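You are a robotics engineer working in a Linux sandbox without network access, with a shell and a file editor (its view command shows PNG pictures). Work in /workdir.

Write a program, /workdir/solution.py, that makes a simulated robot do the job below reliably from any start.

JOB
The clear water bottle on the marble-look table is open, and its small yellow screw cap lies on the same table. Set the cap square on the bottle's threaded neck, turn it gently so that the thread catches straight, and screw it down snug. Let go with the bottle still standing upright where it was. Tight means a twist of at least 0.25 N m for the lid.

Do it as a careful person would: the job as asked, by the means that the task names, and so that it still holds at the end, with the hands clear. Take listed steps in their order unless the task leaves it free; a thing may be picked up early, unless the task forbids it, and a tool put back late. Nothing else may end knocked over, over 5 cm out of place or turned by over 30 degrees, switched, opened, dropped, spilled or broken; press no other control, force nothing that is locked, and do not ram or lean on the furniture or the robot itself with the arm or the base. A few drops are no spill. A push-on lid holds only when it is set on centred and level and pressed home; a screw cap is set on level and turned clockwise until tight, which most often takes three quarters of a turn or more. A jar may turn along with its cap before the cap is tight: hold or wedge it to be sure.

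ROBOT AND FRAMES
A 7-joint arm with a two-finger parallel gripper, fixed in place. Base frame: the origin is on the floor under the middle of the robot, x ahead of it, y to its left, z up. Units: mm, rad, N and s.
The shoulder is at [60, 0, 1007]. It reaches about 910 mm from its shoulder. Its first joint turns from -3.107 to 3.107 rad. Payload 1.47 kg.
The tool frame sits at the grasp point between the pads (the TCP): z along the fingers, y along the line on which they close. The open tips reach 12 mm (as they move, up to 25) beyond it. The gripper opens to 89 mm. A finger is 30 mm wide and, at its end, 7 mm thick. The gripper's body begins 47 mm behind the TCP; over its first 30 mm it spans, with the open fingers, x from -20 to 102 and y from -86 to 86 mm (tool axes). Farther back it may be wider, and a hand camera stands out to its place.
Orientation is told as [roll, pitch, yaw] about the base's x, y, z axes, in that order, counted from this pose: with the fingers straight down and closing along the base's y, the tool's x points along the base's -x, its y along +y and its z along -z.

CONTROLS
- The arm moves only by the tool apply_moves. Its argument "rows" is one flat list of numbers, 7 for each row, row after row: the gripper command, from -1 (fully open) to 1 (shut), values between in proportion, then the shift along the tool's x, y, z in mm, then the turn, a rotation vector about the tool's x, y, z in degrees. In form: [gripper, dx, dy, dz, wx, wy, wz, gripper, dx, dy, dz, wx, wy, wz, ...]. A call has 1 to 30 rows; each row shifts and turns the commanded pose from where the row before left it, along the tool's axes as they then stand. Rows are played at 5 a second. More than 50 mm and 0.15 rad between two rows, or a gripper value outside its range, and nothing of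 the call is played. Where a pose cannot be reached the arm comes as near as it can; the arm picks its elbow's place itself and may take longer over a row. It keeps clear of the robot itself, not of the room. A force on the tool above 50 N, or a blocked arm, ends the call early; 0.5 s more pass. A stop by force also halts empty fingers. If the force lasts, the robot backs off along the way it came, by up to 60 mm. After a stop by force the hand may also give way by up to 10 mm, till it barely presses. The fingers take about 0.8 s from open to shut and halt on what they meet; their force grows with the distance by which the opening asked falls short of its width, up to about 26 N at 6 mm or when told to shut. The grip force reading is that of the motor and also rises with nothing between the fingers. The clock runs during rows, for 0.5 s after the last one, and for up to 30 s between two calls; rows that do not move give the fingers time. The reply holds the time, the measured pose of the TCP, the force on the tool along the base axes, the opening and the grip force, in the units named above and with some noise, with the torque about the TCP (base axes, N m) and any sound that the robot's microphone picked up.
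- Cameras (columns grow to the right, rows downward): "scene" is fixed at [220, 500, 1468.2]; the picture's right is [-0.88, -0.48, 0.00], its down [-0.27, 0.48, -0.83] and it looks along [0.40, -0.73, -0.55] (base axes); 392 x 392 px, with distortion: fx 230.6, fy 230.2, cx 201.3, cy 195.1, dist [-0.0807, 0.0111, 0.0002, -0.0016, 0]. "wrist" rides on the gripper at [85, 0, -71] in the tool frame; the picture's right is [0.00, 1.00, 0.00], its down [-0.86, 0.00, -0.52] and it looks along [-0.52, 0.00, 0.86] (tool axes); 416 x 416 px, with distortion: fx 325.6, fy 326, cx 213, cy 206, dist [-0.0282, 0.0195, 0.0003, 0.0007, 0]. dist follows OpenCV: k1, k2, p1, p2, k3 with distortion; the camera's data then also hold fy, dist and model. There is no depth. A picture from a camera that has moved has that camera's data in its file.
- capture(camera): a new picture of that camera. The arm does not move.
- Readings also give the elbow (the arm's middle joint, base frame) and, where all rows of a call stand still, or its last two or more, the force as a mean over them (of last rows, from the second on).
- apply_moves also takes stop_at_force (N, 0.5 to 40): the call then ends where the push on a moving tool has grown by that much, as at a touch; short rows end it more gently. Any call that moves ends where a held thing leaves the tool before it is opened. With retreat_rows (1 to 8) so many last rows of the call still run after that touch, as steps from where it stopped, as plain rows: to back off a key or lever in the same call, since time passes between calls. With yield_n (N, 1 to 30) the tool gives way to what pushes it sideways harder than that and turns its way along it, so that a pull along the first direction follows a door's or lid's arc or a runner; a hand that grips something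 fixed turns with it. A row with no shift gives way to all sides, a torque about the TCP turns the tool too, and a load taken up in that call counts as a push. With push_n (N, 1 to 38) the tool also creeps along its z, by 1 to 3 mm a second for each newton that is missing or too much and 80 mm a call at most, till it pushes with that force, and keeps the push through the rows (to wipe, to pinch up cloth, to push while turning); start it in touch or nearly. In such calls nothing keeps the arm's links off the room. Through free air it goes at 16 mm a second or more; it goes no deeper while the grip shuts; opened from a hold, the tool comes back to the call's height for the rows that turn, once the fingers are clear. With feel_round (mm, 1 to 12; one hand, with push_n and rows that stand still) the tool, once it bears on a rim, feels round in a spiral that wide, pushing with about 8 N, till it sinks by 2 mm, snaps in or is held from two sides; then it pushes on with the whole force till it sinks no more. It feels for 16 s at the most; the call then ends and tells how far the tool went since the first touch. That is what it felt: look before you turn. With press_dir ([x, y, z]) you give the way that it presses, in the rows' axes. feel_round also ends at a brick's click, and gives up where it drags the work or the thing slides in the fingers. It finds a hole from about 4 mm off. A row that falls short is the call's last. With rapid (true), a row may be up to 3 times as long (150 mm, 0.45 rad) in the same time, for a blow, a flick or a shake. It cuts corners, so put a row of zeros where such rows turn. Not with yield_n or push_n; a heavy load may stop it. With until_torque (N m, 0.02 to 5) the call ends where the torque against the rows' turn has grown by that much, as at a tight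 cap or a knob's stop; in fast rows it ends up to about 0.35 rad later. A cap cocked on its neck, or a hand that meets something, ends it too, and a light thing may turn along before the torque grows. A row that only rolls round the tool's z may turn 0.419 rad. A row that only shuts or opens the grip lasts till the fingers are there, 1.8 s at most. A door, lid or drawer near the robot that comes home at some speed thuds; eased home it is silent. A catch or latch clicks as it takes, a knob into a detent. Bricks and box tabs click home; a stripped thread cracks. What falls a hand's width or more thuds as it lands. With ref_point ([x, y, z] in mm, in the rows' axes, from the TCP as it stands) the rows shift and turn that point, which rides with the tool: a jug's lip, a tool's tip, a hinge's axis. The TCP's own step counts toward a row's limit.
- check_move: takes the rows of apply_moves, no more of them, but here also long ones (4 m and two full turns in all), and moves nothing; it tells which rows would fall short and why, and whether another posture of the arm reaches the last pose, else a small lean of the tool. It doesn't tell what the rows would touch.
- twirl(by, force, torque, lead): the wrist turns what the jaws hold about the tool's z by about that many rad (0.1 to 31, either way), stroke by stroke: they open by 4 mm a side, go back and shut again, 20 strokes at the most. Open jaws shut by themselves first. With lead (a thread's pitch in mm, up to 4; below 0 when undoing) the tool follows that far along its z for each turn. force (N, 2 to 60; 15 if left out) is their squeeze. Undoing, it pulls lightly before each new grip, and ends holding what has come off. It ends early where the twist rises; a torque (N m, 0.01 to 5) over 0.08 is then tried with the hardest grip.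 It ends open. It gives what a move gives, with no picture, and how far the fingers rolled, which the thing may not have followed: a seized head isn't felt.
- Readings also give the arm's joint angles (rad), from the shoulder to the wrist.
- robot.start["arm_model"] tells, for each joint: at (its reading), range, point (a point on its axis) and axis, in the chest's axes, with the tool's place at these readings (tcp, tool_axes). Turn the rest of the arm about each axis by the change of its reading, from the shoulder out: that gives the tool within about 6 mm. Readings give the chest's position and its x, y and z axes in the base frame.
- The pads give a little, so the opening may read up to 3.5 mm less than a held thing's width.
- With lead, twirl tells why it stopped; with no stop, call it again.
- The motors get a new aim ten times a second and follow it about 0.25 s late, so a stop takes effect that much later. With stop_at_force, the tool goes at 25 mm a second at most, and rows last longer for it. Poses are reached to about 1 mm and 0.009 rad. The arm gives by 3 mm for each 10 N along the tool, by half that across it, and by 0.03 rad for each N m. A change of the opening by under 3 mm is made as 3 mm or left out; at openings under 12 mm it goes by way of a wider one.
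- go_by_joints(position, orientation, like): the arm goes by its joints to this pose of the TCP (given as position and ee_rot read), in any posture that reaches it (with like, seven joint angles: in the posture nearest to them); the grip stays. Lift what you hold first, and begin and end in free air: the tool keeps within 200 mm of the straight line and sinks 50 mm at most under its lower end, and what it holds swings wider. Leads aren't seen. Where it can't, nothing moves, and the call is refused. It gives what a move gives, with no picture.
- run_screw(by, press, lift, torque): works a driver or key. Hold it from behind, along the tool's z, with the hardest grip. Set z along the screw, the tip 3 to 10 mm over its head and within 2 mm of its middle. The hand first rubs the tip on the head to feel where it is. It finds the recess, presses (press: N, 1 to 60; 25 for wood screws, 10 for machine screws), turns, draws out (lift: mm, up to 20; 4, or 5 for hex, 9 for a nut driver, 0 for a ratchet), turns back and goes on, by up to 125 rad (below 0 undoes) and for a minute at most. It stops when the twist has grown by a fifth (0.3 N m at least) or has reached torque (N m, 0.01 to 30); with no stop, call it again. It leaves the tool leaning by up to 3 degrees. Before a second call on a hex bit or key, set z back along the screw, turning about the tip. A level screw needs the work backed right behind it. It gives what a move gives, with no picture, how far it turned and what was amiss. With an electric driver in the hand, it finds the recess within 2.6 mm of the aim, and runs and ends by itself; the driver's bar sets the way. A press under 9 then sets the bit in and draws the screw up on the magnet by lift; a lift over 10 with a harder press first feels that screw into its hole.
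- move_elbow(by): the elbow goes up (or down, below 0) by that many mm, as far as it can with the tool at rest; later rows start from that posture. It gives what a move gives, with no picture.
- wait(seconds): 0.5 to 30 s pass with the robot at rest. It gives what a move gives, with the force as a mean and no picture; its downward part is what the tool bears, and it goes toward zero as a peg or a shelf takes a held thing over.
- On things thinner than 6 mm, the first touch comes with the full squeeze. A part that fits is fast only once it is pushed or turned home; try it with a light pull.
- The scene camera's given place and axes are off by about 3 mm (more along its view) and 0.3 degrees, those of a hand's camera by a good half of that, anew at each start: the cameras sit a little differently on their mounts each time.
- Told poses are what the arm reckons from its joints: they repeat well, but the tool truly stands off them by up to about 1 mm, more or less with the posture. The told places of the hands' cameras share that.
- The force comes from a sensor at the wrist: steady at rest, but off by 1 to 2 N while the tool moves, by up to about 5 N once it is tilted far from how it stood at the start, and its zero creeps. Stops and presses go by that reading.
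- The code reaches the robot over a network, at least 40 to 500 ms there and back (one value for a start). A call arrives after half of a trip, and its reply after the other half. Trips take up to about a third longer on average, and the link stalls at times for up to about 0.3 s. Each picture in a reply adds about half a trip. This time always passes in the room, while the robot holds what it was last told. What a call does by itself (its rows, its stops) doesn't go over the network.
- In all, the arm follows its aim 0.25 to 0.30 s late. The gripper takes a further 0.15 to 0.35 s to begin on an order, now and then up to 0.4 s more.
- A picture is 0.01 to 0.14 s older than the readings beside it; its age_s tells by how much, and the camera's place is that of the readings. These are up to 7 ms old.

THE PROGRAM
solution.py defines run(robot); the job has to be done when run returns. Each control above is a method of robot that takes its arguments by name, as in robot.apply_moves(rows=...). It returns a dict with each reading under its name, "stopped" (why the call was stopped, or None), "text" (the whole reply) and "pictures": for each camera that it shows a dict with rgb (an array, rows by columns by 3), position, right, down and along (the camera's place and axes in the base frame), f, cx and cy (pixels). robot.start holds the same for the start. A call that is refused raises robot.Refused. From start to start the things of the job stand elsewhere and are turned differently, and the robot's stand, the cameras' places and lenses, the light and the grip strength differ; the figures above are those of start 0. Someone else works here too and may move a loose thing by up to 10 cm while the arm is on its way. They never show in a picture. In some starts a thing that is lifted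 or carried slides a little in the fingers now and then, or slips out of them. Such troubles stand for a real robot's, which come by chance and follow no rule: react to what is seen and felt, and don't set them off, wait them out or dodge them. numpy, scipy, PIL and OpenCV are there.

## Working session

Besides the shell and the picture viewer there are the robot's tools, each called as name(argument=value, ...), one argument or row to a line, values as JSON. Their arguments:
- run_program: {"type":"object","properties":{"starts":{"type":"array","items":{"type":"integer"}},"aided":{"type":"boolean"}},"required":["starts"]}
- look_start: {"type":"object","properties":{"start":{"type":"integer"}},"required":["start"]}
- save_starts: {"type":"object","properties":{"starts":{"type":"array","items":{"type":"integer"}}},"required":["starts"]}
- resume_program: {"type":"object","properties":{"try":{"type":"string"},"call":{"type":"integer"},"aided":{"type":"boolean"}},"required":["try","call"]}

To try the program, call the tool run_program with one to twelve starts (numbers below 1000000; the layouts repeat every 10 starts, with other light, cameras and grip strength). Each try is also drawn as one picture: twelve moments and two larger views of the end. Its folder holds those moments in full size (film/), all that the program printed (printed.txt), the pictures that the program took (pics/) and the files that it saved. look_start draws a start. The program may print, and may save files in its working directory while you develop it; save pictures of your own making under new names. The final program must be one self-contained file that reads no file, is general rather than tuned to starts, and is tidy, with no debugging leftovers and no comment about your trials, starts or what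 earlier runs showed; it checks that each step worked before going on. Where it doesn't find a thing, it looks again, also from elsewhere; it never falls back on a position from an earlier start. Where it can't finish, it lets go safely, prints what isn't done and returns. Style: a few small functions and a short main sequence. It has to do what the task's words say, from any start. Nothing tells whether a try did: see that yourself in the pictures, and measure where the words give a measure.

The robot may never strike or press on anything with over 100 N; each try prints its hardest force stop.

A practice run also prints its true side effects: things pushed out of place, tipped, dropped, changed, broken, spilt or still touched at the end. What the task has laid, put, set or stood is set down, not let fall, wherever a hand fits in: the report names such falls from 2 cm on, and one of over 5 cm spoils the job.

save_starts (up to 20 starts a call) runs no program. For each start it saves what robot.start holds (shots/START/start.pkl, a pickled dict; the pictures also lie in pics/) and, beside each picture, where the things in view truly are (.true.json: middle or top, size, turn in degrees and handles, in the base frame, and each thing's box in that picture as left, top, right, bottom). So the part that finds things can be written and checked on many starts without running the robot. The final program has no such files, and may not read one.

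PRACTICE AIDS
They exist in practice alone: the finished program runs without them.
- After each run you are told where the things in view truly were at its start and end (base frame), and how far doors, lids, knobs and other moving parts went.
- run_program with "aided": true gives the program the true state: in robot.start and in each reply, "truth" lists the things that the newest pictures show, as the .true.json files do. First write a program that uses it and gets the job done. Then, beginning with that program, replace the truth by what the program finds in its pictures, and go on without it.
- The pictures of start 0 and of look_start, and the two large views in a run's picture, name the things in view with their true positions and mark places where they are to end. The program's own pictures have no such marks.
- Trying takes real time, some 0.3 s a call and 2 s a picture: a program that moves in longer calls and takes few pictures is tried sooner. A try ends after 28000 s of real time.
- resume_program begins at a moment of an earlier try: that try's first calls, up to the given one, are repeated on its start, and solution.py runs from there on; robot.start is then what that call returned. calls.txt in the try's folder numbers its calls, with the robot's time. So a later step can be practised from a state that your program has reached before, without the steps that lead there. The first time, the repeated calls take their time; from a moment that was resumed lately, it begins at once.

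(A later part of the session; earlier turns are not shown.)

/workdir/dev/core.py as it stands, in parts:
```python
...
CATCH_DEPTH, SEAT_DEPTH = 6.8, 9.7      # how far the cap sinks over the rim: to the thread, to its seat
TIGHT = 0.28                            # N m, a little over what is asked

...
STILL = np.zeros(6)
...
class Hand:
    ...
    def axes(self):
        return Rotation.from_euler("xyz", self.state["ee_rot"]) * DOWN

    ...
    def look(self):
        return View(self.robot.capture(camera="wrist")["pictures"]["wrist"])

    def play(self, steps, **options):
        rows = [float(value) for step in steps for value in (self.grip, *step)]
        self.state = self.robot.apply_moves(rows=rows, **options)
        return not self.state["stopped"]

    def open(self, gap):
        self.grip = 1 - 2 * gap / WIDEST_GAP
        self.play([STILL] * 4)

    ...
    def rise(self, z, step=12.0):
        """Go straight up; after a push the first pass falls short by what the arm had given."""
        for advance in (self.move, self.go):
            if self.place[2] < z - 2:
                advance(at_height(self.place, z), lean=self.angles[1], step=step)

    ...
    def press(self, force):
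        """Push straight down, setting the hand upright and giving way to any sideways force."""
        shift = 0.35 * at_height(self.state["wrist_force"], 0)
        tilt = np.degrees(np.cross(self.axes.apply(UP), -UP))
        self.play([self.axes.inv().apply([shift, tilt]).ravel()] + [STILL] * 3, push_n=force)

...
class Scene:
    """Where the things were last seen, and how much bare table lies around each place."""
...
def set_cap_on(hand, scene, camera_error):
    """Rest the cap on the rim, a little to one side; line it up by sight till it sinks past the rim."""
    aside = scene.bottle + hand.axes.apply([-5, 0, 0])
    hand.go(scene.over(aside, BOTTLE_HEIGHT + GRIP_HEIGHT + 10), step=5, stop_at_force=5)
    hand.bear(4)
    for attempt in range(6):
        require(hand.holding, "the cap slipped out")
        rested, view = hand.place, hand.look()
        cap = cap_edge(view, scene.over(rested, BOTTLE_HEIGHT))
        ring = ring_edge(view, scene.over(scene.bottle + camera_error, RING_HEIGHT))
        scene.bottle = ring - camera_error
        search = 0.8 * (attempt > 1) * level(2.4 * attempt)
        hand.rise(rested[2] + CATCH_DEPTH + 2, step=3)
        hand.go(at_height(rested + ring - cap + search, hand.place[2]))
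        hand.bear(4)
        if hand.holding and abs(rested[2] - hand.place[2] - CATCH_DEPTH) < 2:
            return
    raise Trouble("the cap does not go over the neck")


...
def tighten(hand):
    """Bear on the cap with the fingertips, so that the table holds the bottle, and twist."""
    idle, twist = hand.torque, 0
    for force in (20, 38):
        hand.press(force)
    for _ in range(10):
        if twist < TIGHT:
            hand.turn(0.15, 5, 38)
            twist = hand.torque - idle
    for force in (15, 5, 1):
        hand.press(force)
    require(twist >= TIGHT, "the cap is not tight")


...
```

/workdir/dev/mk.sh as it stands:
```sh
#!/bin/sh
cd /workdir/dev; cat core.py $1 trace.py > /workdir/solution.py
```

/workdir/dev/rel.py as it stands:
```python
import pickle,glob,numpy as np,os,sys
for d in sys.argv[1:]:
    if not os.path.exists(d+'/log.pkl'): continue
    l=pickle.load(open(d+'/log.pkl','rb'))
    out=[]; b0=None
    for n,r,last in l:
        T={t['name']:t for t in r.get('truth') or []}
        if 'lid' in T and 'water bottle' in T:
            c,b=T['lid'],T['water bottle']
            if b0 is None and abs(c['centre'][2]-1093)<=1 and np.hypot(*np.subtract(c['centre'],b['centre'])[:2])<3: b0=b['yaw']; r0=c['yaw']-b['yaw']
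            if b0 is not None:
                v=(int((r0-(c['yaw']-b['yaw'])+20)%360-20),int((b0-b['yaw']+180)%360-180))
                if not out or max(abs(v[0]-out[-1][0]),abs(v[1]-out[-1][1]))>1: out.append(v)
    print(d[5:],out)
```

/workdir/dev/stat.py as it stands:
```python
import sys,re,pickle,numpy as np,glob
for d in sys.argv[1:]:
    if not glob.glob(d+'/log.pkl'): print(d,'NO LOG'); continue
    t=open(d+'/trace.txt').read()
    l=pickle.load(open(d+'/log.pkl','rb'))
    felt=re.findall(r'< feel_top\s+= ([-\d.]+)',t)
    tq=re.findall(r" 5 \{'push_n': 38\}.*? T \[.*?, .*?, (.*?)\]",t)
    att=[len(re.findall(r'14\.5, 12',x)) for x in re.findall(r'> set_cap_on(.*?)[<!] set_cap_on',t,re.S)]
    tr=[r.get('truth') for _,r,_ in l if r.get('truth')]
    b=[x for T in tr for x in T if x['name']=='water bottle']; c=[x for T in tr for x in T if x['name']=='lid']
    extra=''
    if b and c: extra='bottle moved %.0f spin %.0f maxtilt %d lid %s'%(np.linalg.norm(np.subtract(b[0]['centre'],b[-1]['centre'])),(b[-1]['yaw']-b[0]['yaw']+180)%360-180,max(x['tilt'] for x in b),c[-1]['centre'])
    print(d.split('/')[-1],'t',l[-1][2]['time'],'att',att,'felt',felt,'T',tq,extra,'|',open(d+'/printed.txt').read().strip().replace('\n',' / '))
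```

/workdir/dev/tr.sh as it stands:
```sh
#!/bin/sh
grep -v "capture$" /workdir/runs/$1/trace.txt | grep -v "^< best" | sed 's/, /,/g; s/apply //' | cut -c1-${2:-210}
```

```bash
cd /workdir; cat > dev/x4.py <<'EOF'

def run(robot):
    hand, scene = Hand(robot), Scene()
    hand.grip = 1.0
    idle = hand.torque
    for force in (20, 38):
        hand.press(force)
    for k in range(8):
        hand.press(38)
        hand.play([[0, 0, 1.1, 0, 0, 0]] * 2 + [STILL] * 2)
        hand.play([[0, 0, 0, 0, 0, np.degrees(0.15) / 5]] * 5)
        print(hand.state["wrist_force"], hand.torque - idle)
    for force in (15, 5, 1):
        hand.press(force)
    hand.rise(1200); hand.open(80); hand.look()
EOF
dev/mk.sh x4.py; sed -n 58,64p runs/040_start53/calls.txt
```

```text
58 130.8 s apply_moves
59 133.1 s apply_moves
60 135.1 s apply_moves
61 137.1 s apply_moves
62 138.7 s apply_moves
63 140.3 s apply_moves
64 141.9 s apply_moves
```

resume_program(
  try="040_start53",
  call=61,
  aided=true,
)

```text
start 53: the program ran to its end; ended at 191 s after 32 calls; force stops 0; side effects: none; picture: runs/041_start53/film.png
truly, at the start (base frame, mm): water bottle middle [542.0, 268.0, 986.0], turned 168.0 degrees
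truly, at the end (base frame, mm): water bottle middle [541.0, 267.0, 986.0], turned 118.0 degrees; lid middle [541.0, 267.0, 1090.0], turned -159.0 degrees; small parcel middle [820.0, 396.0, 927.0], turned -47.0 degrees; white backing paper middle [506.0, 575.0, 884.0], its own corners [[433.0, 580.0, 885.0], [501.0, 503.0, 897.0], [579.0, 570.0, 890.0], [511.0, 648.0, 884.0]], 100% lying open; fragile sticker middle [506.0, 575.0, 884.0], its own corners [[436.0, 579.0, 885.0], [501.0, 507.0, 897.0], [576.0, 570.0, 889.0], [511.0, 645.0, 883.0]], 100% lying open
[-1.1, -1.0, 41.4] 0.25
[0.9, -0.6, 40.0] 0.32
[-1.3, -0.6, 41.3] 0.3
[-0.5, 0.4, 41.1] 0.34
[0.8, -0.6, 40.6] 0.34
[0.5, 0.8, 41.2] 0.33
[-0.9, 0.1, 40.8] 0.34
[0.8, 0.4, 40.5] 0.32
```

```bash
cd /workdir; dev/tr.sh 041_start53 200 | head -60
```

```text
  1 4 {'push_n': 20} t 138.7 [542.2,268.6,1120.8] [0.007,0.012,-2.236] j7 -0.354 F [-0.5,-0.5,19.2] T [-0.17,0.12,0.01] w 0.0 15.3 
        truth [('water',[543.0,267.0,986.0],157.0,0),('lid',[543.0,267.0,1090.0],-104.0,0)]
  2 4 {'push_n': 38} t 140.3 [542.2,268.6,1120.6] [0.005,0.011,-2.236] j7 -0.354 F [0.1,-0.4,37.3] T [-0.22,0.13,0.01] w 0.0 15.1 
  3 4 {'push_n': 38} t 141.9 [542.4,268.7,1120.5] [0.002,0.005,-2.236] j7 -0.354 F [-0.5,-1.0,39.0] T [-0.13,0.11,0.0] w 0.0 14.8 
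  4 4  t 143.6 [542.3,268.7,1120.5] [0.004,0.007,-2.236] j7 -0.354 F [-0.8,-0.9,41.7] T [-0.2,0.08,0.01] w 0.0 14.4 
  5 5  t 145.4 [542.6,269.0,1120.4] [0.005,0.004,-2.374] j7 -0.216 F [-1.1,-1.0,41.4] T [-0.18,0.09,0.25] w 0.0 14.9 
        truth [('water',[543.0,267.0,986.0],157.0,0),('lid',[543.0,267.0,1090.0],-112.0,0)]
  6 4 {'push_n': 38} t 147.0 [542.8,268.8,1120.5] [-0.005,0.004,-2.377] j7 -0.218 F [1.3,0.5,37.0] T [-0.05,0.01,0.23] w 0.0 15.2 
  7 4  t 148.6 [542.7,268.7,1120.4] [-0.005,0.006,-2.377] j7 -0.218 F [0.8,0.3,39.9] T [-0.07,0.01,0.22] w 0.0 14.8 
  8 5  t 150.4 [542.6,268.2,1120.6] [-0.004,0.003,-2.522] j7 -0.075 F [0.9,-0.6,40.0] T [-0.07,0.04,0.32] w 0.0 14.9 
        truth [('water',[543.0,267.0,986.0],154.0,0),('lid',[543.0,267.0,1090.0],-120.0,0)]
  9 4 {'push_n': 38} t 152.0 [542.6,268.2,1120.6] [-0.005,0.003,-2.524] j7 -0.075 F [1.3,-0.1,38.5] T [-0.06,0.0,0.26] w 0.0 14.7 
  10 4  t 153.6 [542.6,268.2,1120.6] [-0.005,0.003,-2.526] j7 -0.073 F [1.3,-0.1,39.9] T [-0.06,0.03,0.23] w 0.0 14.8 
  11 5  t 155.4 [542.3,268.3,1120.6] [0.002,0.004,-2.67] j7 0.073 F [-1.3,-0.6,41.3] T [-0.1,0.11,0.3] w 0.0 14.6 
        truth [('water',[542.0,267.0,986.0],147.0,0),('lid',[542.0,267.0,1090.0],-128.0,0)]
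  12 4 {'push_n': 38} t 157.0 [542.3,268.2,1120.6] [0.0,0.002,-2.672] j7 0.073 F [1.2,0.2,38.2] T [-0.03,0.02,0.26] w 0.0 14.8 
  13 4  t 158.6 [542.3,268.2,1120.6] [0.0,0.004,-2.672] j7 0.073 F [1.0,0.2,40.9] T [-0.05,0.04,0.24] w 0.0 14.5 
  14 5  t 160.4 [542.0,268.0,1120.6] [-0.005,0.0,-2.816] j7 0.211 F [-0.5,0.4,41.1] T [-0.07,0.04,0.34] w 0.0 15.5 
        truth [('water',[541.0,267.0,986.0],141.0,0),('lid',[541.0,267.0,1090.0],-135.0,0)]
  15 4 {'push_n': 38} t 162.0 [541.9,268.2,1120.6] [0.0,0.002,-2.826] j7 0.223 F [1.3,-0.3,38.3] T [-0.01,0.04,0.29] w 0.0 14.4 
        truth [('water',[541.0,267.0,986.0],140.0,0),('lid',[541.0,267.0,1090.0],-135.0,0)]
  16 4  t 163.7 [541.9,268.1,1120.6] [-0.002,0.002,-2.826] j7 0.223 F [0.3,0.8,40.8] T [-0.04,0.04,0.23] w 0.0 14.7 
  17 5  t 165.5 [542.0,268.1,1120.6] [0.002,-0.002,-2.971] j7 0.367 F [0.8,-0.6,40.6] T [-0.03,-0.05,0.34] w 0.0 14.8 
        truth [('water',[541.0,266.0,986.0],136.0,0),('lid',[541.0,267.0,1090.0],-140.0,0)]
  18 4 {'push_n': 38} t 167.1 [542.1,268.1,1120.6] [-0.002,-0.003,-2.972] j7 0.367 F [-2.0,-1.0,38.5] T [-0.04,-0.01,0.2] w 0.0 14.8 
        truth [('water',[541.0,267.0,987.0],136.0,0),('lid',[541.0,267.0,1090.0],-140.0,0)]
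  19 4  t 168.7 [542.0,268.0,1120.6] [-0.003,0.0,-2.974] j7 0.367 F [-0.2,0.2,40.8] T [0.03,0.01,0.17] w 0.0 14.8 
        truth [('water',[541.0,267.0,986.0],136.0,0),('lid',[541.0,267.0,1090.0],-140.0,0)]
  20 5  t 170.5 [542.1,268.1,1120.6] [-0.002,0.002,-3.121] j7 0.513 F [0.5,0.8,41.2] T [0.0,0.11,0.33] w 0.0 15.1 
        truth [('water',[541.0,267.0,986.0],131.0,0),('lid',[541.0,267.0,1090.0],-145.0,0)]
  21 4 {'push_n': 38} t 172.1 [542.2,268.2,1120.6] [0.0,-0.002,-3.126] j7 0.517 F [-2.2,-0.5,38.1] T [-0.06,0.04,0.2] w 0.0 15.0 
  22 4  t 173.7 [542.2,268.2,1120.6] [-0.002,0.0,-3.126] j7 0.518 F [-2.5,-0.6,40.8] T [0.0,0.1,0.16] w 0.0 15.0 
        truth [('water',[541.0,267.0,987.0],131.0,0),('lid',[541.0,267.0,1090.0],-145.0,0)]
  23 5  t 175.5 [542.4,268.7,1120.7] [-0.002,0.0,3.011] j7 0.66 F [-0.9,0.1,40.8] T [-0.03,-0.02,0.34] w 0.0 14.9 
        truth [('water',[542.0,267.0,986.0],125.0,0),('lid',[542.0,267.0,1090.0],-152.0,0)]
  24 4 {'push_n': 38} t 177.1 [542.5,268.7,1120.7] [-0.002,-0.002,3.009] j7 0.663 F [0.0,0.4,38.0] T [0.03,-0.05,0.28] w 0.0 14.8 
  25 4  t 178.7 [542.4,268.7,1120.7] [-0.004,0.0,3.009] j7 0.663 F [-0.4,0.5,40.6] T [-0.03,-0.04,0.28] w 0.0 15.0 
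  26 5  t 180.5 [542.3,268.4,1120.7] [-0.002,0.002,2.86] j7 0.806 F [0.8,0.4,40.5] T [0.0,-0.02,0.32] w 0.0 15.3 
        truth [('water',[541.0,267.0,986.0],118.0,0),('lid',[541.0,267.0,1090.0],-159.0,0)]
  27 4 {'push_n': 15} t 182.1 [542.9,268.9,1121.0] [0.023,-0.015,2.852] j7 0.82 F [1.4,1.1,16.4] T [-0.03,-0.18,0.08] w 0.0 14.8 
  28 4 {'push_n': 5} t 183.7 [543.1,268.7,1121.0] [0.014,-0.014,2.85] j7 0.819 F [-0.8,0.4,6.6] T [-0.04,-0.11,0.0] w 0.0 14.7 
        truth [('water',[542.0,267.0,987.0],118.0,0),('lid',[542.0,267.0,1090.0],-159.0,0)]
  29 4 {'push_n': 1} t 185.3 [542.9,268.5,1121.1] [-0.003,-0.007,2.85] j7 0.815 F [-0.3,-0.1,2.5] T [-0.01,0.0,-0.01] w 0.0 14.8 
  30 8  t 187.8 [543.5,268.9,1199.4] [-0.042,0.045,2.85] j7 0.82 F [0.1,0.0,-0.3] T [0.0,0.0,0.01] w 0.0 16.6 
        truth [('water',[541.0,267.0,986.0],118.0,0),('lid',[541.0,267.0,1090.0],-159.0,0)]
  31 4  t 190.4 [543.5,268.9,1199.4] [-0.042,0.045,2.85] j7 0.82 F [0.0,-0.3,-0.3] T [0.04,-0.01,0.01] w 79.9 0.1 
```

```bash
cd /workdir; cat > dev/inhand.py <<'EOF'
import pickle,sys,numpy as np,os
from scipy.spatial.transform import Rotation
DOWN=Rotation.from_euler("y",np.pi)
for d in sys.argv[1:]:
    if not os.path.exists(d+'/log.pkl'): continue
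    l=pickle.load(open(d+'/log.pkl','rb')); out=[]
    for n,r,last in l:
        T={t['name']:t for t in r.get('truth') or []}
        if n=='apply_moves' and 'lid' in T and 25<r['grip_width']<35 and abs(r['position'][2]-1163)<3:
            ax=Rotation.from_euler('xyz',r['ee_rot'])*DOWN
            out.append(np.round(ax.inv().apply(np.subtract(T['lid']['centre'],r['position'])),1).tolist())
    print(d[5:],out[-1:] )
EOF
python dev/inhand.py runs/040_* runs/035_* runs/033_*; grep -h "push_n" runs/0[2-4]*/trace.txt | grep -o "T \[[^]]*\]" | awk -F, '{gsub(/\]/,"",$3); print $3+0}' | sort -g | tail -5
```

```text
040_start45 [[3.4, -0.5, 20.7]]
040_start47 [[-0.1, -0.4, 20.4]]
040_start52 [[2.5, 0.6, 20.7]]
040_start53 [[-3.1, -0.1, 20.1]]
040_start54 [[-0.9, 0.1, 18.5]]
040_start55 [[-1.6, 0.3, 19.1]]
040_start56 [[-2.7, -0.2, 19.7]]
040_start57 [[-0.5, -0.2, 20.4]]
040_start58 [[-1.5, 0.2, 19.2]]
040_start59 [[1.9, 0.1, 19.3]]
040_start60 [[-0.1, 0.2, 20.5]]
040_start61 [[3.7, -0.4, 19.8]]
035_start40 [[0.1, -0.4, 21.3]]
035_start41 [[0.6, 0.1, 19.7]]
035_start42 [[-1.1, -0.2, 21.1]]
035_start43 [[-0.4, 0.3, 20.1]]
035_start44 [[0.6, 0.1, 20.0]]
035_start45 []
035_start46 [[-1.1, -0.0, 19.5]]
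035_start47 [[1.0, 0.1, 19.0]]
035_start48 [[0.5, 0.2, 19.8]]
035_start49 [[-0.3, -0.2, 20.3]]
035_start50 [[3.5, 0.3, 17.6]]
035_start51 [[-1.0, -0.3, 20.3]]
033_start25 [[-0.2, -0.3, 18.5]]
033_start29 [[-3.2, -0.1, 21.1]]
033_start31 [[0.6, -0.3, 19.9]]
033_start32 [[-0.4, -0.2, 20.2]]
033_start33 [[0.7, -0.3, 20.2]]
033_start34 [[-1.6, -0.5, 20.5]]
033_start35 [[-1.1, -0.1, 19.8]]
033_start36 [[0.6, -0.9, 20.3]]
033_start37 [[0.5, 0.2, 19.3]]
033_start38 [[0.4, 0.1, 20.0]]
033_start39 [[-2.4, -0.8, 21.5]]
033_start4 [[-2.7, -0.5, 16.9]]
0.34
0.34
0.34
0.34
0.35
```

```bash
cd /workdir; python - <<'EOF'
s=open('dev/core.py').read()
s=s.replace("TIGHT = 0.28                            # N m, a little over what is asked",
            "TIGHT, SNUG = 0.27, 0.31                # N m: the least twist, allowing for noise, and the one aimed at")
s=s.replace("hand.axes.apply([-5, 0, 0])","hand.axes.apply([-8, 0, 0])")
old=s[s.index("    idle, twist = hand.torque, 0\n"):s.index("    for force in (15, 5, 1):")]
new='''    idle, twist = hand.torque, 0
    for force in (20, 38):
        hand.press(force)
    for _ in range(8):
        if twist < SNUG:
            hand.press(38)
            hand.play([[0, 0, 1.3, 0, 0, 0]] * 2 + [[0, 0, 0, 0, 0, 1.5]] * 5)
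            twist = max(twist, hand.torque - idle)
'''
s=s.replace(old,new)
open('dev/core.py','w').write(s)
s=open('dev/stat.py').read()
s=s.replace('''tq=re.findall(r" 5 \\{'push_n': 38\\}.*? T \\[.*?, .*?, (.*?)\\]",t)''','''tq=['/'.join(m) for x in re.findall(r'> tighten(.*?)[<!] tighten',t,re.S) for m in re.findall(r"apply 7 .*? F \\[.*?, .*?, (.*?)\\] T \\[.*?, .*?, (.*?)\\]",x)]''')
open('dev/stat.py','w').write(s)
EOF
diff dev/core.py dev/core_v5.py; grep tq= dev/stat.py; dev/mk.sh
```

```text
22c22
< TIGHT, SNUG = 0.27, 0.31                # N m: the least twist, allowing for noise, and the one aimed at
---
> TIGHT = 0.28                            # N m, a little over what is asked
538c538
<     aside = scene.bottle + hand.axes.apply([-8, 0, 0])
---
>     aside = scene.bottle + hand.axes.apply([-5, 0, 0])
598,602c598,601
<     for _ in range(8):
<         if twist < SNUG:
<             hand.press(38)
<             hand.play([[0, 0, 1.3, 0, 0, 0]] * 2 + [[0, 0, 0, 0, 0, 1.5]] * 5)
<             twist = max(twist, hand.torque - idle)
---
>     for _ in range(10):
>         if twist < TIGHT:
>             hand.turn(0.15, 5, 38)
>             twist = hand.torque - idle
    tq=['/'.join(m) for x in re.findall(r'> tighten(.*?)[<!] tighten',t,re.S) for m in re.findall(r"apply 7 .*? F \[.*?, .*?, (.*?)\] T \[.*?, .*?, (.*?)\]",x)]
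```

run_program(
  starts=[62,63,64,65,66,67,68,69,70,71,72,73],
  aided=true,
)

```text
start 62: the program ran to its end; ended at 147 s after 78 calls; force stops 0; side effects: none; picture: runs/042_start62/film.png
truly, at the start (base frame, mm): water bottle middle [401.0, 223.0, 986.0], turned -176.0 degrees
truly, at the end (base frame, mm): water bottle middle [401.0, 223.0, 986.0], turned -180.0 degrees; lid middle [401.0, 223.0, 1090.0], turned -107.0 degrees

start 63: the program ran to its end; ended at 163 s after 80 calls; force stops 0; side effects: none; picture: runs/042_start63/film.png
truly, at the start (base frame, mm): water bottle middle [542.0, 268.0, 986.0], turned 168.0 degrees
truly, at the end (base frame, mm): water bottle middle [542.0, 270.0, 986.0], turned 153.0 degrees; lid middle [542.0, 270.0, 1090.0], turned -119.0 degrees

start 64: the program ran to its end; ended at 204 s after 101 calls; force stops 0; side effects: none; picture: runs/042_start64/film.png
truly, at the start (base frame, mm): water bottle middle [481.0, 366.0, 986.0], turned -135.0 degrees
truly, at the end (base frame, mm): water bottle middle [481.0, 367.0, 986.0], turned -144.0 degrees; lid middle [481.0, 367.0, 1090.0], turned -28.0 degrees
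Trouble: the cap slipped out

start 65: the program ran to its end; ended at 243 s after 113 calls; force stops 0; side effects: none; picture: runs/042_start65/film.png
truly, at the start (base frame, mm): water bottle middle [575.0, 494.0, 986.0], turned -155.0 degrees
truly, at the end (base frame, mm): water bottle middle [574.0, 494.0, 986.0], turned -166.0 degrees

start 66: the program ran to its end; ended at 167 s after 79 calls; force stops 0; side effects: none; picture: runs/042_start66/film.png
truly, at the start (base frame, mm): water bottle middle [339.0, 410.0, 986.0], turned 165.0 degrees; lid middle [601.0, 248.0, 886.0], turned -45.0 degrees
truly, at the end (base frame, mm): water bottle middle [339.0, 410.0, 986.0], turned 152.0 degrees; lid middle [339.0, 410.0, 1090.0], turned -95.0 degrees

start 67: the program ran to its end; ended at 271 s after 132 calls; force stops 0; side effects: none; picture: runs/042_start67/film.png
truly, at the start (base frame, mm): water bottle middle [559.0, 482.0, 986.0], turned -80.0 degrees; white backing paper middle [435.0, 504.0, 884.0], its own corners [[362.0, 509.0, 885.0], [430.0, 433.0, 897.0], [508.0, 499.0, 890.0], [440.0, 577.0, 884.0]], 100% lying open; fragile sticker middle [435.0, 504.0, 884.0], its own corners [[365.0, 509.0, 885.0], [430.0, 436.0, 897.0], [505.0, 500.0, 889.0], [440.0, 575.0, 883.0]], 100% lying open
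truly, at the end (base frame, mm): water bottle middle [560.0, 481.0, 986.0], turned -101.0 degrees

start 68: the program ran to its end; ended at 234 s after 111 calls; force stops 0; side effects: none; picture: runs/042_start68/film.png
truly, at the start (base frame, mm): water bottle middle [515.0, 374.0, 986.0], turned 60.0 degrees; white backing paper middle [471.0, 469.0, 884.0], its own corners [[398.0, 473.0, 885.0], [466.0, 397.0, 897.0], [544.0, 464.0, 890.0], [476.0, 542.0, 884.0]], 100% lying open; fragile sticker middle [471.0, 469.0, 884.0], its own corners [[401.0, 473.0, 885.0], [466.0, 401.0, 897.0], [541.0, 464.0, 889.0], [476.0, 539.0, 883.0]], 100% lying open; white backing paper middle [461.0, 486.0, 883.0], its own corners [[388.0, 496.0, 886.0], [451.0, 414.0, 889.0], [533.0, 476.0, 886.0], [470.0, 559.0, 885.0]], 100% lying open; fragile sticker middle [461.0, 486.0, 883.0], its own corners [[391.0, 495.0, 886.0], [451.0, 416.0, 888.0], [530.0, 476.0, 886.0], [470.0, 556.0, 885.0]], 100% lying open; white backing paper middle [468.0, 505.0, 883.0], its own corners [[398.0, 527.0, 885.0], [446.0, 435.0, 884.0], [538.0, 483.0, 886.0], [491.0, 575.0, 888.0]], 100% lying open; fragile sticker middle [468.0, 505.0, 883.0], its own corners [[401.0, 526.0, 885.0], [447.0, 438.0, 884.0], [535.0, 483.0, 886.0], [490.0, 572.0, 888.0]], 100% lying open; white backing paper middle [462.0, 518.0, 883.0], its own corners [[391.0, 533.0, 886.0], [448.0, 446.0, 883.0], [534.0, 503.0, 886.0], [477.0, 590.0, 891.0]], 100% lying open; fragile sticker middle [462.0, 518.0, 883.0], its own corners [[393.0, 532.0, 886.0], [448.0, 449.0, 882.0], [531.0, 504.0, 885.0], [477.0, 587.0, 890.0]], 100% lying open; white backing paper middle [467.0, 533.0, 884.0], its own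 corners [[488.0, 602.0, 896.0], [397.0, 554.0, 891.0], [446.0, 463.0, 881.0], [537.0, 512.0, 887.0]], 100% lying open; fragile sticker middle [467.0, 533.0, 884.0], its own corners [[487.0, 600.0, 895.0], [400.0, 553.0, 890.0], [446.0, 466.0, 881.0], [534.0, 513.0, 887.0]], 100% lying open
truly, at the end (base frame, mm): water bottle middle [517.0, 373.0, 986.0], turned 47.0 degrees; lid middle [517.0, 373.0, 1090.0], turned -118.0 degrees

start 69: the program ran to its end; ended at 145 s after 78 calls; force stops 0; side effects: none; picture: runs/042_start69/film.png
truly, at the start (base frame, mm): water bottle middle [336.0, 221.0, 986.0], turned 118.0 degrees
truly, at the end (base frame, mm): water bottle middle [337.0, 220.0, 986.0], turned 104.0 degrees; lid middle [337.0, 220.0, 1090.0], turned -113.0 degrees

start 70: the program ran to its end; ended at 160 s after 79 calls; force stops 0; side effects: none; picture: runs/042_start70/film.png
truly, at the start (base frame, mm): water bottle middle [469.0, 229.0, 986.0], turned -107.0 degrees
truly, at the end (base frame, mm): water bottle middle [471.0, 229.0, 986.0], turned -116.0 degrees; lid middle [471.0, 229.0, 1090.0], turned -116.0 degrees

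start 71: the program ran to its end; ended at 264 s after 129 calls; force stops 0; side effects: none; picture: runs/042_start71/film.png
truly, at the start (base frame, mm): water bottle middle [662.0, 392.0, 986.0], turned -17.0 degrees
truly, at the end (base frame, mm): water bottle middle [660.0, 393.0, 986.0], turned -21.0 degrees

start 72: the program ran to its end; ended at 169 s after 79 calls; force stops 0; side effects: none; picture: runs/042_start72/film.png
truly, at the start (base frame, mm): water bottle middle [401.0, 223.0, 986.0], turned -176.0 degrees
truly, at the end (base frame, mm): water bottle middle [403.0, 223.0, 986.0], turned 179.0 degrees; lid middle [403.0, 223.0, 1090.0], turned -110.0 degrees

start 73: the program ran to its end; ended at 188 s after 79 calls; force stops 0; side effects: none; picture: runs/042_start73/film.png
truly, at the start (base frame, mm): water bottle middle [542.0, 268.0, 986.0], turned 168.0 degrees
truly, at the end (base frame, mm): water bottle middle [540.0, 268.0, 986.0], turned 167.0 degrees; lid middle [540.0, 268.0, 1090.0], turned -108.0 degrees
```

```bash
cd /workdir; python dev/stat.py runs/042_*; python dev/rel.py runs/042_*
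```

```text
042_start62 t 146.7 att [1] felt ['6.8', '9.4'] T ['42.1/0.24', '41.7/0.33'] bottle moved 0 spin -4 maxtilt 0 lid [401.0, 223.0, 1090.0] | 
042_start63 t 162.4 att [1] felt ['7.1', '10.0'] T ['41.2/0.22', '41.3/0.28', '40.9/0.34'] bottle moved 2 spin -15 maxtilt 1 lid [542.0, 270.0, 1090.0] | 
042_start64 t 203.9 att [1] felt ['7.4', '9.9'] T ['41.5/0.25', '40.9/0.32'] bottle moved 1 spin -9 maxtilt 0 lid [481.0, 367.0, 1090.0] | Trouble: the cap slipped out
042_start65 t 242.3 att [1] felt ['6.8', '9.6'] T ['39.9/0.25', '41.1/0.29', '41.3/0.31'] bottle moved 1 spin -11 maxtilt 1 lid [574.0, 494.0, 1090.0] | 
042_start66 t 166.4 att [1] felt ['7.2', '9.8'] T ['40.1/0.24', '41.9/0.34'] bottle moved 0 spin -13 maxtilt 1 lid [339.0, 410.0, 1090.0] | 
042_start67 t 270.7 att [4] felt ['7.0', '9.9'] T ['41.3/0.22', '40.6/0.29', '41.9/0.34'] bottle moved 1 spin -21 maxtilt 1 lid [560.0, 481.0, 1090.0] | 
042_start68 t 233.9 att [1] felt ['7.0', '9.9'] T ['41.9/0.23', '41.5/0.32'] bottle moved 2 spin -13 maxtilt 1 lid [517.0, 373.0, 1090.0] | 
042_start69 t 144.8 att [1] felt ['7.0', '10.0'] T ['41.4/0.24', '43.3/0.35'] bottle moved 1 spin -14 maxtilt 0 lid [337.0, 220.0, 1090.0] | 
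042_start70 t 159.8 att [1] felt ['7.4', '10.2'] T ['40.7/0.24', '41.7/0.34'] bottle moved 2 spin -9 maxtilt 0 lid [471.0, 229.0, 1090.0] | 
042_start71 t 263.5 att [4] felt ['7.4', '10.0'] T ['40.7/0.21', '40.5/0.32'] bottle moved 2 spin -4 maxtilt 1 lid [660.0, 393.0, 1090.0] | 
042_start72 t 168.2 att [1] felt ['7.6', '10.2'] T ['42.0/0.24', '42.5/0.35'] bottle moved 2 spin -5 maxtilt 0 lid [403.0, 223.0, 1090.0] | 
042_start73 t 186.9 att [1] felt ['7.1', '10.1'] T ['40.8/0.28', '41.3/0.34'] bottle moved 2 spin -1 maxtilt 0 lid [540.0, 268.0, 1090.0] | 
042_start62 [(0, 0), (44, 2), (247, 2), (253, 2), (258, 3)]
042_start63 [(0, 0), (38, 7), (244, 11), (251, 11), (257, 12), (260, 15)]
042_start64 [(0, 0), (43, 2), (246, 8), (253, 8), (258, 9)]
042_start65 [(0, 0), (44, 2), (249, 5), (255, 6), (259, 6), (259, 12)]
042_start66 [(0, 0), (40, 6), (245, 12), (252, 12), (257, 13)]
042_start67 [(0, 0), (44, 2), (246, 12), (253, 12), (257, 15), (260, 18), (260, 14)]
042_start68 [(0, 0), (46, 0), (246, 12), (252, 13), (258, 14), (258, 10)]
042_start69 [(0, 0), (40, 5), (246, 12), (252, 12), (258, 13)]
042_start70 [(0, 0), (44, 1), (245, 8), (252, 8), (258, 9)]
042_start71 [(0, 0), (44, 1), (245, 5), (251, 5), (258, 5)]
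042_start72 [(0, 0), (44, 2), (245, 4), (252, 4), (259, 4)]
042_start73 [(0, 0), (43, 1), (247, -1), (255, -2), (258, 1)]
```

```bash
cd /workdir; for s in 67 71; do dev/tr.sh 042_start$s 170 | sed -n '/> measure_neck/,/< set_cap_on/p' | sed 's/ j7 [^ ]*//'; echo ------; done
```

```text
> measure_neck (.,.)
  35 23  t 88.6 [606.0,176.6,1163.8] [-0.016,0.024,2.85] F [0.0,0.0,-0.1] T [-0.01,-0.01,0.0] w 31.3 27.4 
        truth [('water',[470.0,346.0,986.0],-85.0,0),('lid',[601.0,178.0,1143.0],-45.0,2)]
  36 12  t 91.8 [466.6,345.1,1163.8] [-0.003,0.0,-2.876] F [-0.4,-0.1,0.1] T [0.0,-0.06,-0.02] w 30.7 28.4 
        truth [('water',[470.0,346.0,986.0],-85.0,0),('lid',[461.0,343.0,1148.0],-11.0,0)]
< find_ring (.,[467.12,345.79,1078.4],40) = [469.12,347.79,1078.4]
< find_edge (.,[469.12,347.79,1078.4],14.8,5,0.6) = [469.62,347.1,1078.4]
  38 30  t 98.9 [469.2,347.6,1163.5] [-0.001,-0.005,0.26] F [-0.4,0.3,0.2] T [-0.03,-0.07,0.0] w 30.7 27.7 
        truth [('water',[470.0,346.0,986.0],-85.0,0),('lid',[475.0,348.0,1151.0],169.0,0)]
< find_ring (.,[469.62,347.1,1078.4],40) = [469.62,345.1,1078.4]
< find_edge (.,[469.62,345.1,1078.4],14.8,5,0.6) = [470.02,345.2,1078.4]
< measure_neck  = [0.2,-0.95,0.0]
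> set_cap_on (.,.,[0.2,-0.95,0.0])
  40 8 {'stop_at_force': 5} t 101.6 [477.7,347.4,1129.7] [-0.003,-0.002,0.252] F [0.2,0.4,0.0] T [-0.07,0.03,0.0] w 30.7 27.6 
        truth [('water',[470.0,346.0,986.0],-85.0,0),('lid',[483.0,348.0,1118.0],168.0,1)]
  41 6 {'push_n': 4} t 103.5 [478.0,347.8,1119.5] [-0.003,-0.003,0.252] F [0.1,0.1,-0.1] T [-0.02,0.01,-0.01] w 30.7 27.9 
        truth [('water',[470.0,346.0,986.0],-85.0,0),('lid',[484.0,348.0,1107.0],168.0,1)]
  42 6 {'push_n': 4} t 105.5 [478.4,347.5,1111.6] [0.002,0.0,0.251] F [0.8,0.1,4.8] T [0.01,0.12,0.0] w 30.7 27.4 
        truth [('water',[470.0,346.0,987.0],-85.0,0),('lid',[484.0,348.0,1099.0],168.0,1)]
  43 6 {'push_n': 4} t 107.4 [478.2,347.7,1111.6] [0.0,0.002,0.251] F [0.8,0.0,3.9] T [0.01,0.03,-0.01] w 30.7 28.2 
        truth [('water',[470.0,346.0,987.0],-85.0,0),('lid',[484.0,349.0,1099.0],168.0,1)]
        truth [('water',[470.0,346.0,986.0],-85.0,0),('lid',[484.0,348.0,1099.0],168.0,1)]
< find_edge (.,[478.2,347.7,1093.4],14.5,12,5.0) = [485.3,348.5,1093.4]
< find_edge (.,[470.02,345.2,1078.4],14.8,5,0.6) = [470.42,345.6,1078.4]
  45 4  t 109.3 [478.3,347.7,1117.1] [0.0,0.002,0.251] F [0.0,-0.1,-0.2] T [0.01,0.0,0.0] w 30.7 27.7 
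        truth [('water',[470.0,346.0,986.0],-85.0,0),('lid',[484.0,348.0,1105.0],168.0,1)]
  46 3  t 110.7 [478.3,347.6,1120.2] [0.0,0.002,0.251] F [-0.3,-0.1,-0.1] T [0.01,-0.05,-0.01] w 30.7 28.5 
        truth [('water',[470.0,346.0,986.0],-85.0,0),('lid',[484.0,348.0,1108.0],168.0,1)]
  47 2  t 111.8 [463.2,344.8,1120.9] [-0.007,-0.004,0.269] F [0.0,0.0,0.6] T [0.0,-0.01,0.0] w 30.7 28.0 
        truth [('water',[470.0,346.0,986.0],-85.0,0),('lid',[469.0,345.0,1109.0],169.0,1)]
  48 6 {'push_n': 4} t 113.7 [463.0,345.1,1111.7] [-0.005,-0.007,0.269] F [-0.7,-0.6,3.3] T [0.07,-0.09,0.0] w 30.7 28.0 
        truth [('water',[470.0,346.0,987.0],-85.0,0),('lid',[469.0,346.0,1100.0],169.0,0)]
  49 6 {'push_n': 4} t 115.7 [463.3,345.3,1111.7] [-0.005,-0.007,0.269] F [-0.5,-0.2,3.5] T [0.0,-0.06,0.0] w 30.7 27.6 
< find_edge (.,[463.3,345.3,1093.4],14.5,12,5.0) = [471.0,345.9,1093.4]
< find_edge (.,[470.42,345.6,1078.4],14.8,5,0.6) = [471.42,345.7,1078.4]
  51 4  t 117.5 [463.2,345.0,1117.6] [0.003,0.0,0.269] F [0.2,0.0,-0.2] T [-0.01,0.03,-0.02] w 30.7 28.0 
        truth [('water',[470.0,346.0,986.0],-85.0,0),('lid',[469.0,346.0,1105.0],169.0,1)]
  52 2  t 118.7 [463.2,344.7,1120.6] [0.003,0.0,0.269] F [0.2,0.0,-0.3] T [0.0,0.03,-0.01] w 30.7 27.9 
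        truth [('water',[470.0,346.0,986.0],-85.0,0),('lid',[469.0,346.0,1109.0],169.0,1)]
  53 2  t 119.8 [463.2,344.6,1120.7] [0.003,0.0,0.269] F [0.0,0.1,0.0] T [-0.02,0.01,-0.01] w 30.7 28.9 
  54 6 {'push_n': 4} t 121.8 [463.2,345.0,1111.9] [0.005,-0.002,0.269] F [-0.1,0.3,2.4] T [0.03,-0.07,0.01] w 30.7 27.6 
        truth [('water',[470.0,346.0,986.0],-85.0,0),('lid',[469.0,346.0,1100.0],169.0,1)]
  55 6 {'push_n': 4} t 123.7 [463.2,345.0,1111.8] [0.005,-0.004,0.269] F [-0.5,-0.1,3.6] T [0.01,-0.11,0.01] w 30.7 27.8 
< find_edge (.,[463.2,345.0,1093.4],14.5,12,5.0) = [471.0,345.9,1093.4]
< find_edge (.,[471.42,345.7,1078.4],14.8,5,0.6) = [471.11,345.8,1078.4]
  57 4  t 125.6 [463.4,345.7,1118.3] [-0.009,-0.002,0.269] F [0.6,0.2,0.0] T [-0.03,0.09,0.0] w 30.7 28.1 
        truth [('water',[470.0,346.0,986.0],-85.0,0),('lid',[469.0,346.0,1106.0],169.0,1)]
  58 2  t 126.7 [463.6,345.4,1120.2] [0.005,-0.002,0.269] F [0.1,0.0,-0.1] T [0.0,0.02,-0.01] w 30.7 27.8 
        truth [('water',[470.0,346.0,986.0],-85.0,0),('lid',[469.0,346.0,1108.0],169.0,1)]
  59 2  t 127.9 [463.3,344.3,1119.6] [-0.002,0.005,0.269] F [0.2,-0.1,-0.4] T [-0.01,0.02,0.0] w 30.7 28.5 
        truth [('water',[470.0,346.0,986.0],-85.0,0),('lid',[469.0,345.0,1108.0],169.0,1)]
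  60 6 {'push_n': 4} t 129.8 [463.1,344.5,1111.8] [-0.002,0.0,0.269] F [0.0,-0.6,3.0] T [0.05,0.03,0.0] w 30.7 27.8 
        truth [('water',[470.0,346.0,987.0],-85.0,0),('lid',[469.0,345.0,1100.0],169.0,1)]
  61 6 {'push_n': 4} t 131.8 [462.9,344.2,1111.8] [0.0,-0.002,0.269] F [1.1,0.1,3.1] T [0.13,0.01,0.02] w 30.7 27.8 
        truth [('water',[470.0,346.0,987.0],-85.0,0),('lid',[469.0,345.0,1100.0],169.0,0)]
< find_edge (.,[462.9,344.2,1093.4],14.5,12,5.0) = [470.8,344.8,1093.4]
< find_edge (.,[471.11,345.8,1078.4],14.8,5,0.6) = [470.92,345.4,1078.4]
  63 4  t 133.7 [463.3,343.8,1118.2] [0.0,-0.002,0.271] F [-0.2,-0.1,-0.2] T [0.01,-0.04,0.0] w 30.7 28.3 
        truth [('water',[470.0,346.0,986.0],-85.0,0),('lid',[469.0,344.0,1106.0],169.0,0)]
  64 2  t 134.8 [463.1,343.6,1120.2] [0.0,-0.002,0.269] F [0.1,0.1,-0.5] T [-0.02,0.0,-0.01] w 30.7 28.0 
        truth [('water',[470.0,346.0,986.0],-85.0,0),('lid',[469.0,344.0,1108.0],169.0,0)]
  65 2  t 136.0 [463.8,345.8,1120.1] [0.007,0.005,0.269] F [0.5,0.0,-0.7] T [-0.01,0.07,-0.01] w 30.7 28.4 
        truth [('water',[470.0,346.0,986.0],-85.0,0),('lid',[469.0,347.0,1108.0],169.0,1)]
  66 6 {'push_n': 4} t 137.9 [463.5,345.8,1109.7] [0.007,0.003,0.269] F [-0.1,-0.3,-0.2] T [0.03,-0.02,-0.01] w 30.7 27.8 
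        truth [('water',[470.0,346.0,986.0],-85.0,0),('lid',[469.0,347.0,1098.0],169.0,1)]
  67 6 {'push_n': 4} t 139.8 [463.0,346.2,1105.3] [0.005,0.0,0.269] F [-1.2,-0.2,4.3] T [-0.07,-0.07,-0.04] w 30.7 28.0 
        truth [('water',[468.0,347.0,987.0],-86.0,0),('lid',[469.0,347.0,1093.0],169.0,0)]
  68 6 {'push_n': 4} t 141.8 [463.0,346.2,1105.3] [0.005,0.002,0.269] F [-0.5,-0.3,3.0] T [-0.04,-0.05,-0.02] w 30.7 27.9 
        truth [('water',[468.0,347.0,987.0],-85.0,0),('lid',[469.0,347.0,1093.0],169.0,0)]
< set_cap_on  = None
------
> measure_neck (.,.)
  35 23  t 86.8 [680.1,174.7,1163.6] [-0.122,0.207,2.897] F [-0.5,0.1,0.4] T [-0.02,-0.05,-0.02] w 31.3 24.4 
        truth [('water',[507.0,298.0,986.0],-16.0,0),('lid',[678.0,178.0,1142.0],-46.0,14)]
  36 12  t 89.9 [503.9,296.1,1161.8] [0.005,0.0,-2.997] F [-0.2,0.1,0.1] T [-0.01,-0.03,0.01] w 31.3 24.8 
        truth [('water',[507.0,298.0,986.0],-16.0,0),('lid',[496.0,295.0,1142.0],-23.0,0)]
< find_ring (.,[504.33,296.33,1078.2],40) = [506.33,296.33,1078.2]
< find_edge (.,[506.33,296.33,1078.2],14.8,5,0.6) = [507.33,297.03,1078.2]
  38 30  t 96.8 [507.4,296.6,1162.4] [0.002,0.002,0.147] F [-0.1,0.2,0.1] T [-0.03,-0.01,0.0] w 31.3 24.6 
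        truth [('water',[507.0,298.0,986.0],-16.0,0),('lid',[514.0,298.0,1142.0],157.0,0)]
< find_ring (.,[507.33,297.03,1078.2],40) = [505.33,297.03,1078.2]
< find_edge (.,[505.33,297.03,1078.2],14.8,5,0.6) = [504.53,297.43,1078.2]
< measure_neck  = [-1.4,0.2,0.0]
> set_cap_on (.,.,[-1.4,0.2,0.0])
  40 8 {'stop_at_force': 5} t 99.2 [514.0,298.1,1129.4] [0.002,0.002,0.145] F [-0.4,0.0,0.1] T [0.0,-0.06,0.01] w 31.3 24.5 
        truth [('water',[507.0,298.0,986.0],-16.0,0),('lid',[521.0,299.0,1109.0],157.0,0)]
  41 6 {'push_n': 4} t 101.1 [514.2,298.5,1119.6] [0.002,0.002,0.145] F [-0.2,0.2,2.1] T [-0.03,-0.06,0.02] w 31.3 24.7 
        truth [('water',[507.0,298.0,986.0],-16.0,0),('lid',[521.0,300.0,1099.0],157.0,0)]
  42 6 {'push_n': 4} t 103.0 [514.2,298.4,1119.6] [0.002,0.0,0.145] F [-0.2,0.2,4.1] T [-0.06,-0.05,0.01] w 31.3 25.0 
< find_edge (.,[514.2,298.4,1093.2],14.5,12,5.0) = [521.2,299.1,1093.2]
< find_edge (.,[504.53,297.43,1078.2],14.8,5,0.6) = [505.23,297.13,1078.2]
  44 4  t 104.6 [513.9,298.0,1126.7] [0.002,0.002,0.145] F [-0.3,-0.1,0.3] T [0.02,-0.04,0.0] w 31.3 25.0 
        truth [('water',[507.0,298.0,986.0],-16.0,0),('lid',[521.0,299.0,1107.0],157.0,0)]
  45 2  t 105.7 [498.1,296.5,1126.7] [-0.005,-0.009,0.157] F [-0.1,-0.1,0.2] T [0.01,-0.01,0.0] w 31.3 24.9 
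        truth [('water',[507.0,298.0,986.0],-16.0,0),('lid',[505.0,298.0,1106.0],157.0,0)]
  46 6 {'push_n': 4} t 107.6 [498.1,297.0,1119.4] [-0.003,-0.014,0.157] F [-0.4,-0.2,4.4] T [-0.01,-0.06,0.0] w 31.3 25.2 
        truth [('water',[507.0,298.0,987.0],-16.0,0),('lid',[506.0,298.0,1099.0],157.0,1)]
  47 6 {'push_n': 4} t 109.5 [498.0,297.0,1119.5] [-0.003,-0.012,0.157] F [-0.3,0.0,3.2] T [-0.01,-0.05,0.0] w 31.3 25.7 
        truth [('water',[507.0,298.0,986.0],-16.0,0),('lid',[505.0,298.0,1099.0],157.0,1)]
< find_edge (.,[498.0,297.0,1093.2],14.5,12,5.0) = [505.2,298.2,1093.2]
< find_edge (.,[505.23,297.13,1078.2],14.8,5,0.6) = [505.33,297.83,1078.2]
  49 4  t 111.1 [498.5,296.6,1125.3] [0.0,0.0,0.157] F [-0.1,0.1,0.1] T [-0.01,-0.01,0.0] w 31.3 24.5 
        truth [('water',[507.0,298.0,986.0],-16.0,0),('lid',[506.0,298.0,1105.0],157.0,0)]
  50 3  t 112.4 [498.6,296.5,1128.7] [0.0,0.0,0.157] F [-0.1,0.2,-0.2] T [-0.02,-0.02,0.0] w 31.3 25.2 
        truth [('water',[507.0,298.0,986.0],-16.0,0),('lid',[506.0,298.0,1108.0],157.0,0)]
  51 2  t 113.5 [497.9,297.0,1128.7] [0.0,0.0,0.157] F [0.1,-0.1,0.0] T [0.01,0.01,0.01] w 31.3 25.2 
        truth [('water',[507.0,298.0,986.0],-16.0,0),('lid',[505.0,299.0,1108.0],157.0,0)]
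  52 6 {'push_n': 4} t 115.3 [497.9,297.3,1119.6] [-0.002,-0.003,0.157] F [0.0,0.2,3.0] T [-0.02,-0.06,0.02] w 31.3 25.2 
        truth [('water',[507.0,298.0,986.0],-16.0,0),('lid',[505.0,299.0,1099.0],157.0,0)]
  53 6 {'push_n': 4} t 117.2 [497.9,297.3,1119.6] [-0.002,-0.003,0.157] F [-0.2,0.0,3.9] T [-0.03,-0.07,0.01] w 31.3 24.8 
< find_edge (.,[497.9,297.3,1093.2],14.5,12,5.0) = [505.2,298.5,1093.2]
< find_edge (.,[505.33,297.83,1078.2],14.8,5,0.6) = [505.63,297.53,1078.2]
  55 4  t 118.9 [497.9,297.0,1125.6] [0.005,0.002,0.166] F [0.0,0.2,0.1] T [-0.02,0.0,0.01] w 31.3 24.7 
        truth [('water',[507.0,298.0,986.0],-16.0,0),('lid',[505.0,298.0,1105.0],158.0,0)]
  56 2  t 120.0 [498.0,296.8,1128.4] [0.005,0.002,0.166] F [0.0,-0.1,0.1] T [0.0,0.0,0.0] w 31.3 25.2 
        truth [('water',[507.0,298.0,986.0],-16.0,0),('lid',[505.0,298.0,1108.0],158.0,0)]
  57 2  t 121.0 [497.8,295.6,1128.5] [-0.002,-0.003,0.157] F [-0.2,0.2,0.1] T [-0.02,-0.02,0.0] w 31.3 25.1 
        truth [('water',[507.0,298.0,986.0],-16.0,0),('lid',[505.0,297.0,1108.0],157.0,0)]
  58 6 {'push_n': 4} t 122.9 [498.0,295.8,1119.5] [0.0,-0.005,0.157] F [-0.4,0.0,2.8] T [0.05,-0.08,0.01] w 31.3 25.3 
        truth [('water',[507.0,298.0,986.0],-16.0,0),('lid',[505.0,297.0,1099.0],157.0,0)]
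  59 6 {'push_n': 4} t 124.8 [498.1,295.8,1119.5] [0.0,-0.007,0.157] F [-0.2,0.0,3.4] T [0.05,-0.05,0.01] w 31.3 24.7 
< find_edge (.,[498.1,295.8,1093.2],14.5,12,5.0) = [505.1,297.1,1093.2]
< find_edge (.,[505.63,297.53,1078.2],14.8,5,0.6) = [505.53,297.43,1078.2]
  61 4  t 126.5 [498.2,295.4,1125.5] [0.0,-0.005,0.157] F [-0.2,0.1,0.1] T [-0.01,-0.03,0.0] w 31.3 25.2 
        truth [('water',[507.0,298.0,986.0],-16.0,0),('lid',[505.0,297.0,1106.0],157.0,0)]
  62 2  t 127.5 [498.0,295.3,1128.5] [0.0,-0.005,0.157] F [-0.1,0.0,0.1] T [-0.01,-0.02,0.0] w 31.3 24.3 
        truth [('water',[507.0,298.0,986.0],-16.0,0),('lid',[505.0,297.0,1108.0],157.0,0)]
  63 2  t 128.6 [499.0,297.0,1128.8] [0.004,0.005,0.157] F [-0.2,0.0,0.0] T [-0.01,-0.02,0.0] w 31.3 24.7 
        truth [('water',[507.0,298.0,986.0],-16.0,0),('lid',[506.0,298.0,1109.0],157.0,0)]
  64 6 {'push_n': 4} t 130.5 [499.7,297.3,1117.9] [0.004,0.005,0.157] F [-0.1,-0.1,0.1] T [0.01,-0.02,0.02] w 31.3 25.1 
        truth [('water',[507.0,298.0,986.0],-16.0,0),('lid',[506.0,299.0,1098.0],157.0,0)]
  65 6 {'push_n': 4} t 132.4 [498.8,296.9,1113.1] [0.002,0.003,0.157] F [-0.5,0.3,3.6] T [-0.14,-0.02,0.0] w 31.3 25.3 
        truth [('water',[506.0,299.0,987.0],-16.0,0),('lid',[506.0,298.0,1093.0],158.0,0)]
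  66 6 {'push_n': 4} t 134.3 [499.3,296.4,1113.2] [0.002,0.003,0.157] F [-0.5,0.2,3.8] T [-0.13,-0.03,-0.01] w 31.3 24.7 
        truth [('water',[506.0,298.0,987.0],-16.0,0),('lid',[506.0,298.0,1093.0],158.0,0)]
< set_cap_on  = None
------
```

```bash
cd /workdir; dev/tr.sh 042_start64 170 | sed -n '/< grasp_cap/,/> take_cap/p' | sed 's/ j7 [^ ]*//' | head -30
```

```text
< grasp_cap  = None
< take_cap  = None
> measure_neck (.,.)
  22 23  t 46.4 [638.0,283.8,1110.0] [-0.108,0.157,2.997] F [0.4,0.2,-0.2] T [-0.04,0.04,0.01] w 0.0 23.1 heard: thud stopped in row 18: the held thing left the 
        truth [('water',[481.0,366.0,986.0],-135.0,0),('lid',[650.0,299.0,886.0],-33.0,0)]
  23 6  t 48.2 [637.8,283.9,1164.0] [-0.14,0.202,2.991] F [-0.1,0.2,0.0] T [-0.03,-0.03,-0.01] w 0.0 22.4 
! measure_neck Trouble('the cap slipped out')
! cap_bottle Trouble('the cap slipped out')
> cap_bottle (.,.)
  24 7  t 50.2 [638.5,284.2,1299.7] [-0.361,0.482,2.915] F [-0.1,0.0,0.3] T [-0.03,0.0,0.0] w 0.0 23.0 
  25 4  t 52.9 [638.6,284.2,1299.4] [-0.361,0.482,2.915] F [0.2,0.0,0.3] T [-0.01,0.02,0.01] w 88.8 0.0 
  26 go_by 0  t 54.8 [197.0,354.1,1400.0] [-0.002,0.873,-1.943] F [0.2,0.0,0.9] T [-0.11,0.06,0.02] w 88.8 0.0 
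        truth [('water',[481.0,366.0,986.0],-135.0,0)]
  28 go_by 0  t 56.4 [325.0,271.8,1399.8] [-0.004,0.871,-2.34] F [0.2,0.0,0.3] T [-0.03,0.03,0.01] w 88.8 0.1 
  30 go_by 0  t 58.6 [410.1,148.4,1399.8] [-0.003,0.869,-2.74] F [0.1,0.2,0.3] T [-0.04,0.03,-0.02] w 88.8 0.1 
< find_cap (.,1083.8,0.6) = None
< find_cap (.,880.5) = None
< find_ring (.,[250.02,490.16,1078.5],360) = [482.02,366.16,1078.5]
< find_cap (.,1083.8,0.6) = None
< find_cap (.,880.5) = [651.74,300.08,880.5]
< find_ring (.,[425.55,377.01,1078.5],360) = [481.55,367.01,1078.5]
< find_cap (.,1083.8,0.6) = None
< find_cap (.,880.5) = [652.26,300.03,880.5]
< find_ring (.,[543.56,205.78,1078.5],360) = [483.56,367.78,1078.5]
> take_cap (.,.)
< grasp_cap  = None
< take_cap  = None
> measure_neck (.,.)
  45 23  t 98.8 [650.0,299.8,1162.7] [-0.299,-0.063,1.826] F [0.0,0.2,-0.1] T [-0.03,-0.01,0.0] w 31.6 28.1 
        truth [('water',[481.0,366.0,986.0],-135.0,0),('lid',[655.0,302.0,1143.0],-34.0,18)]
```

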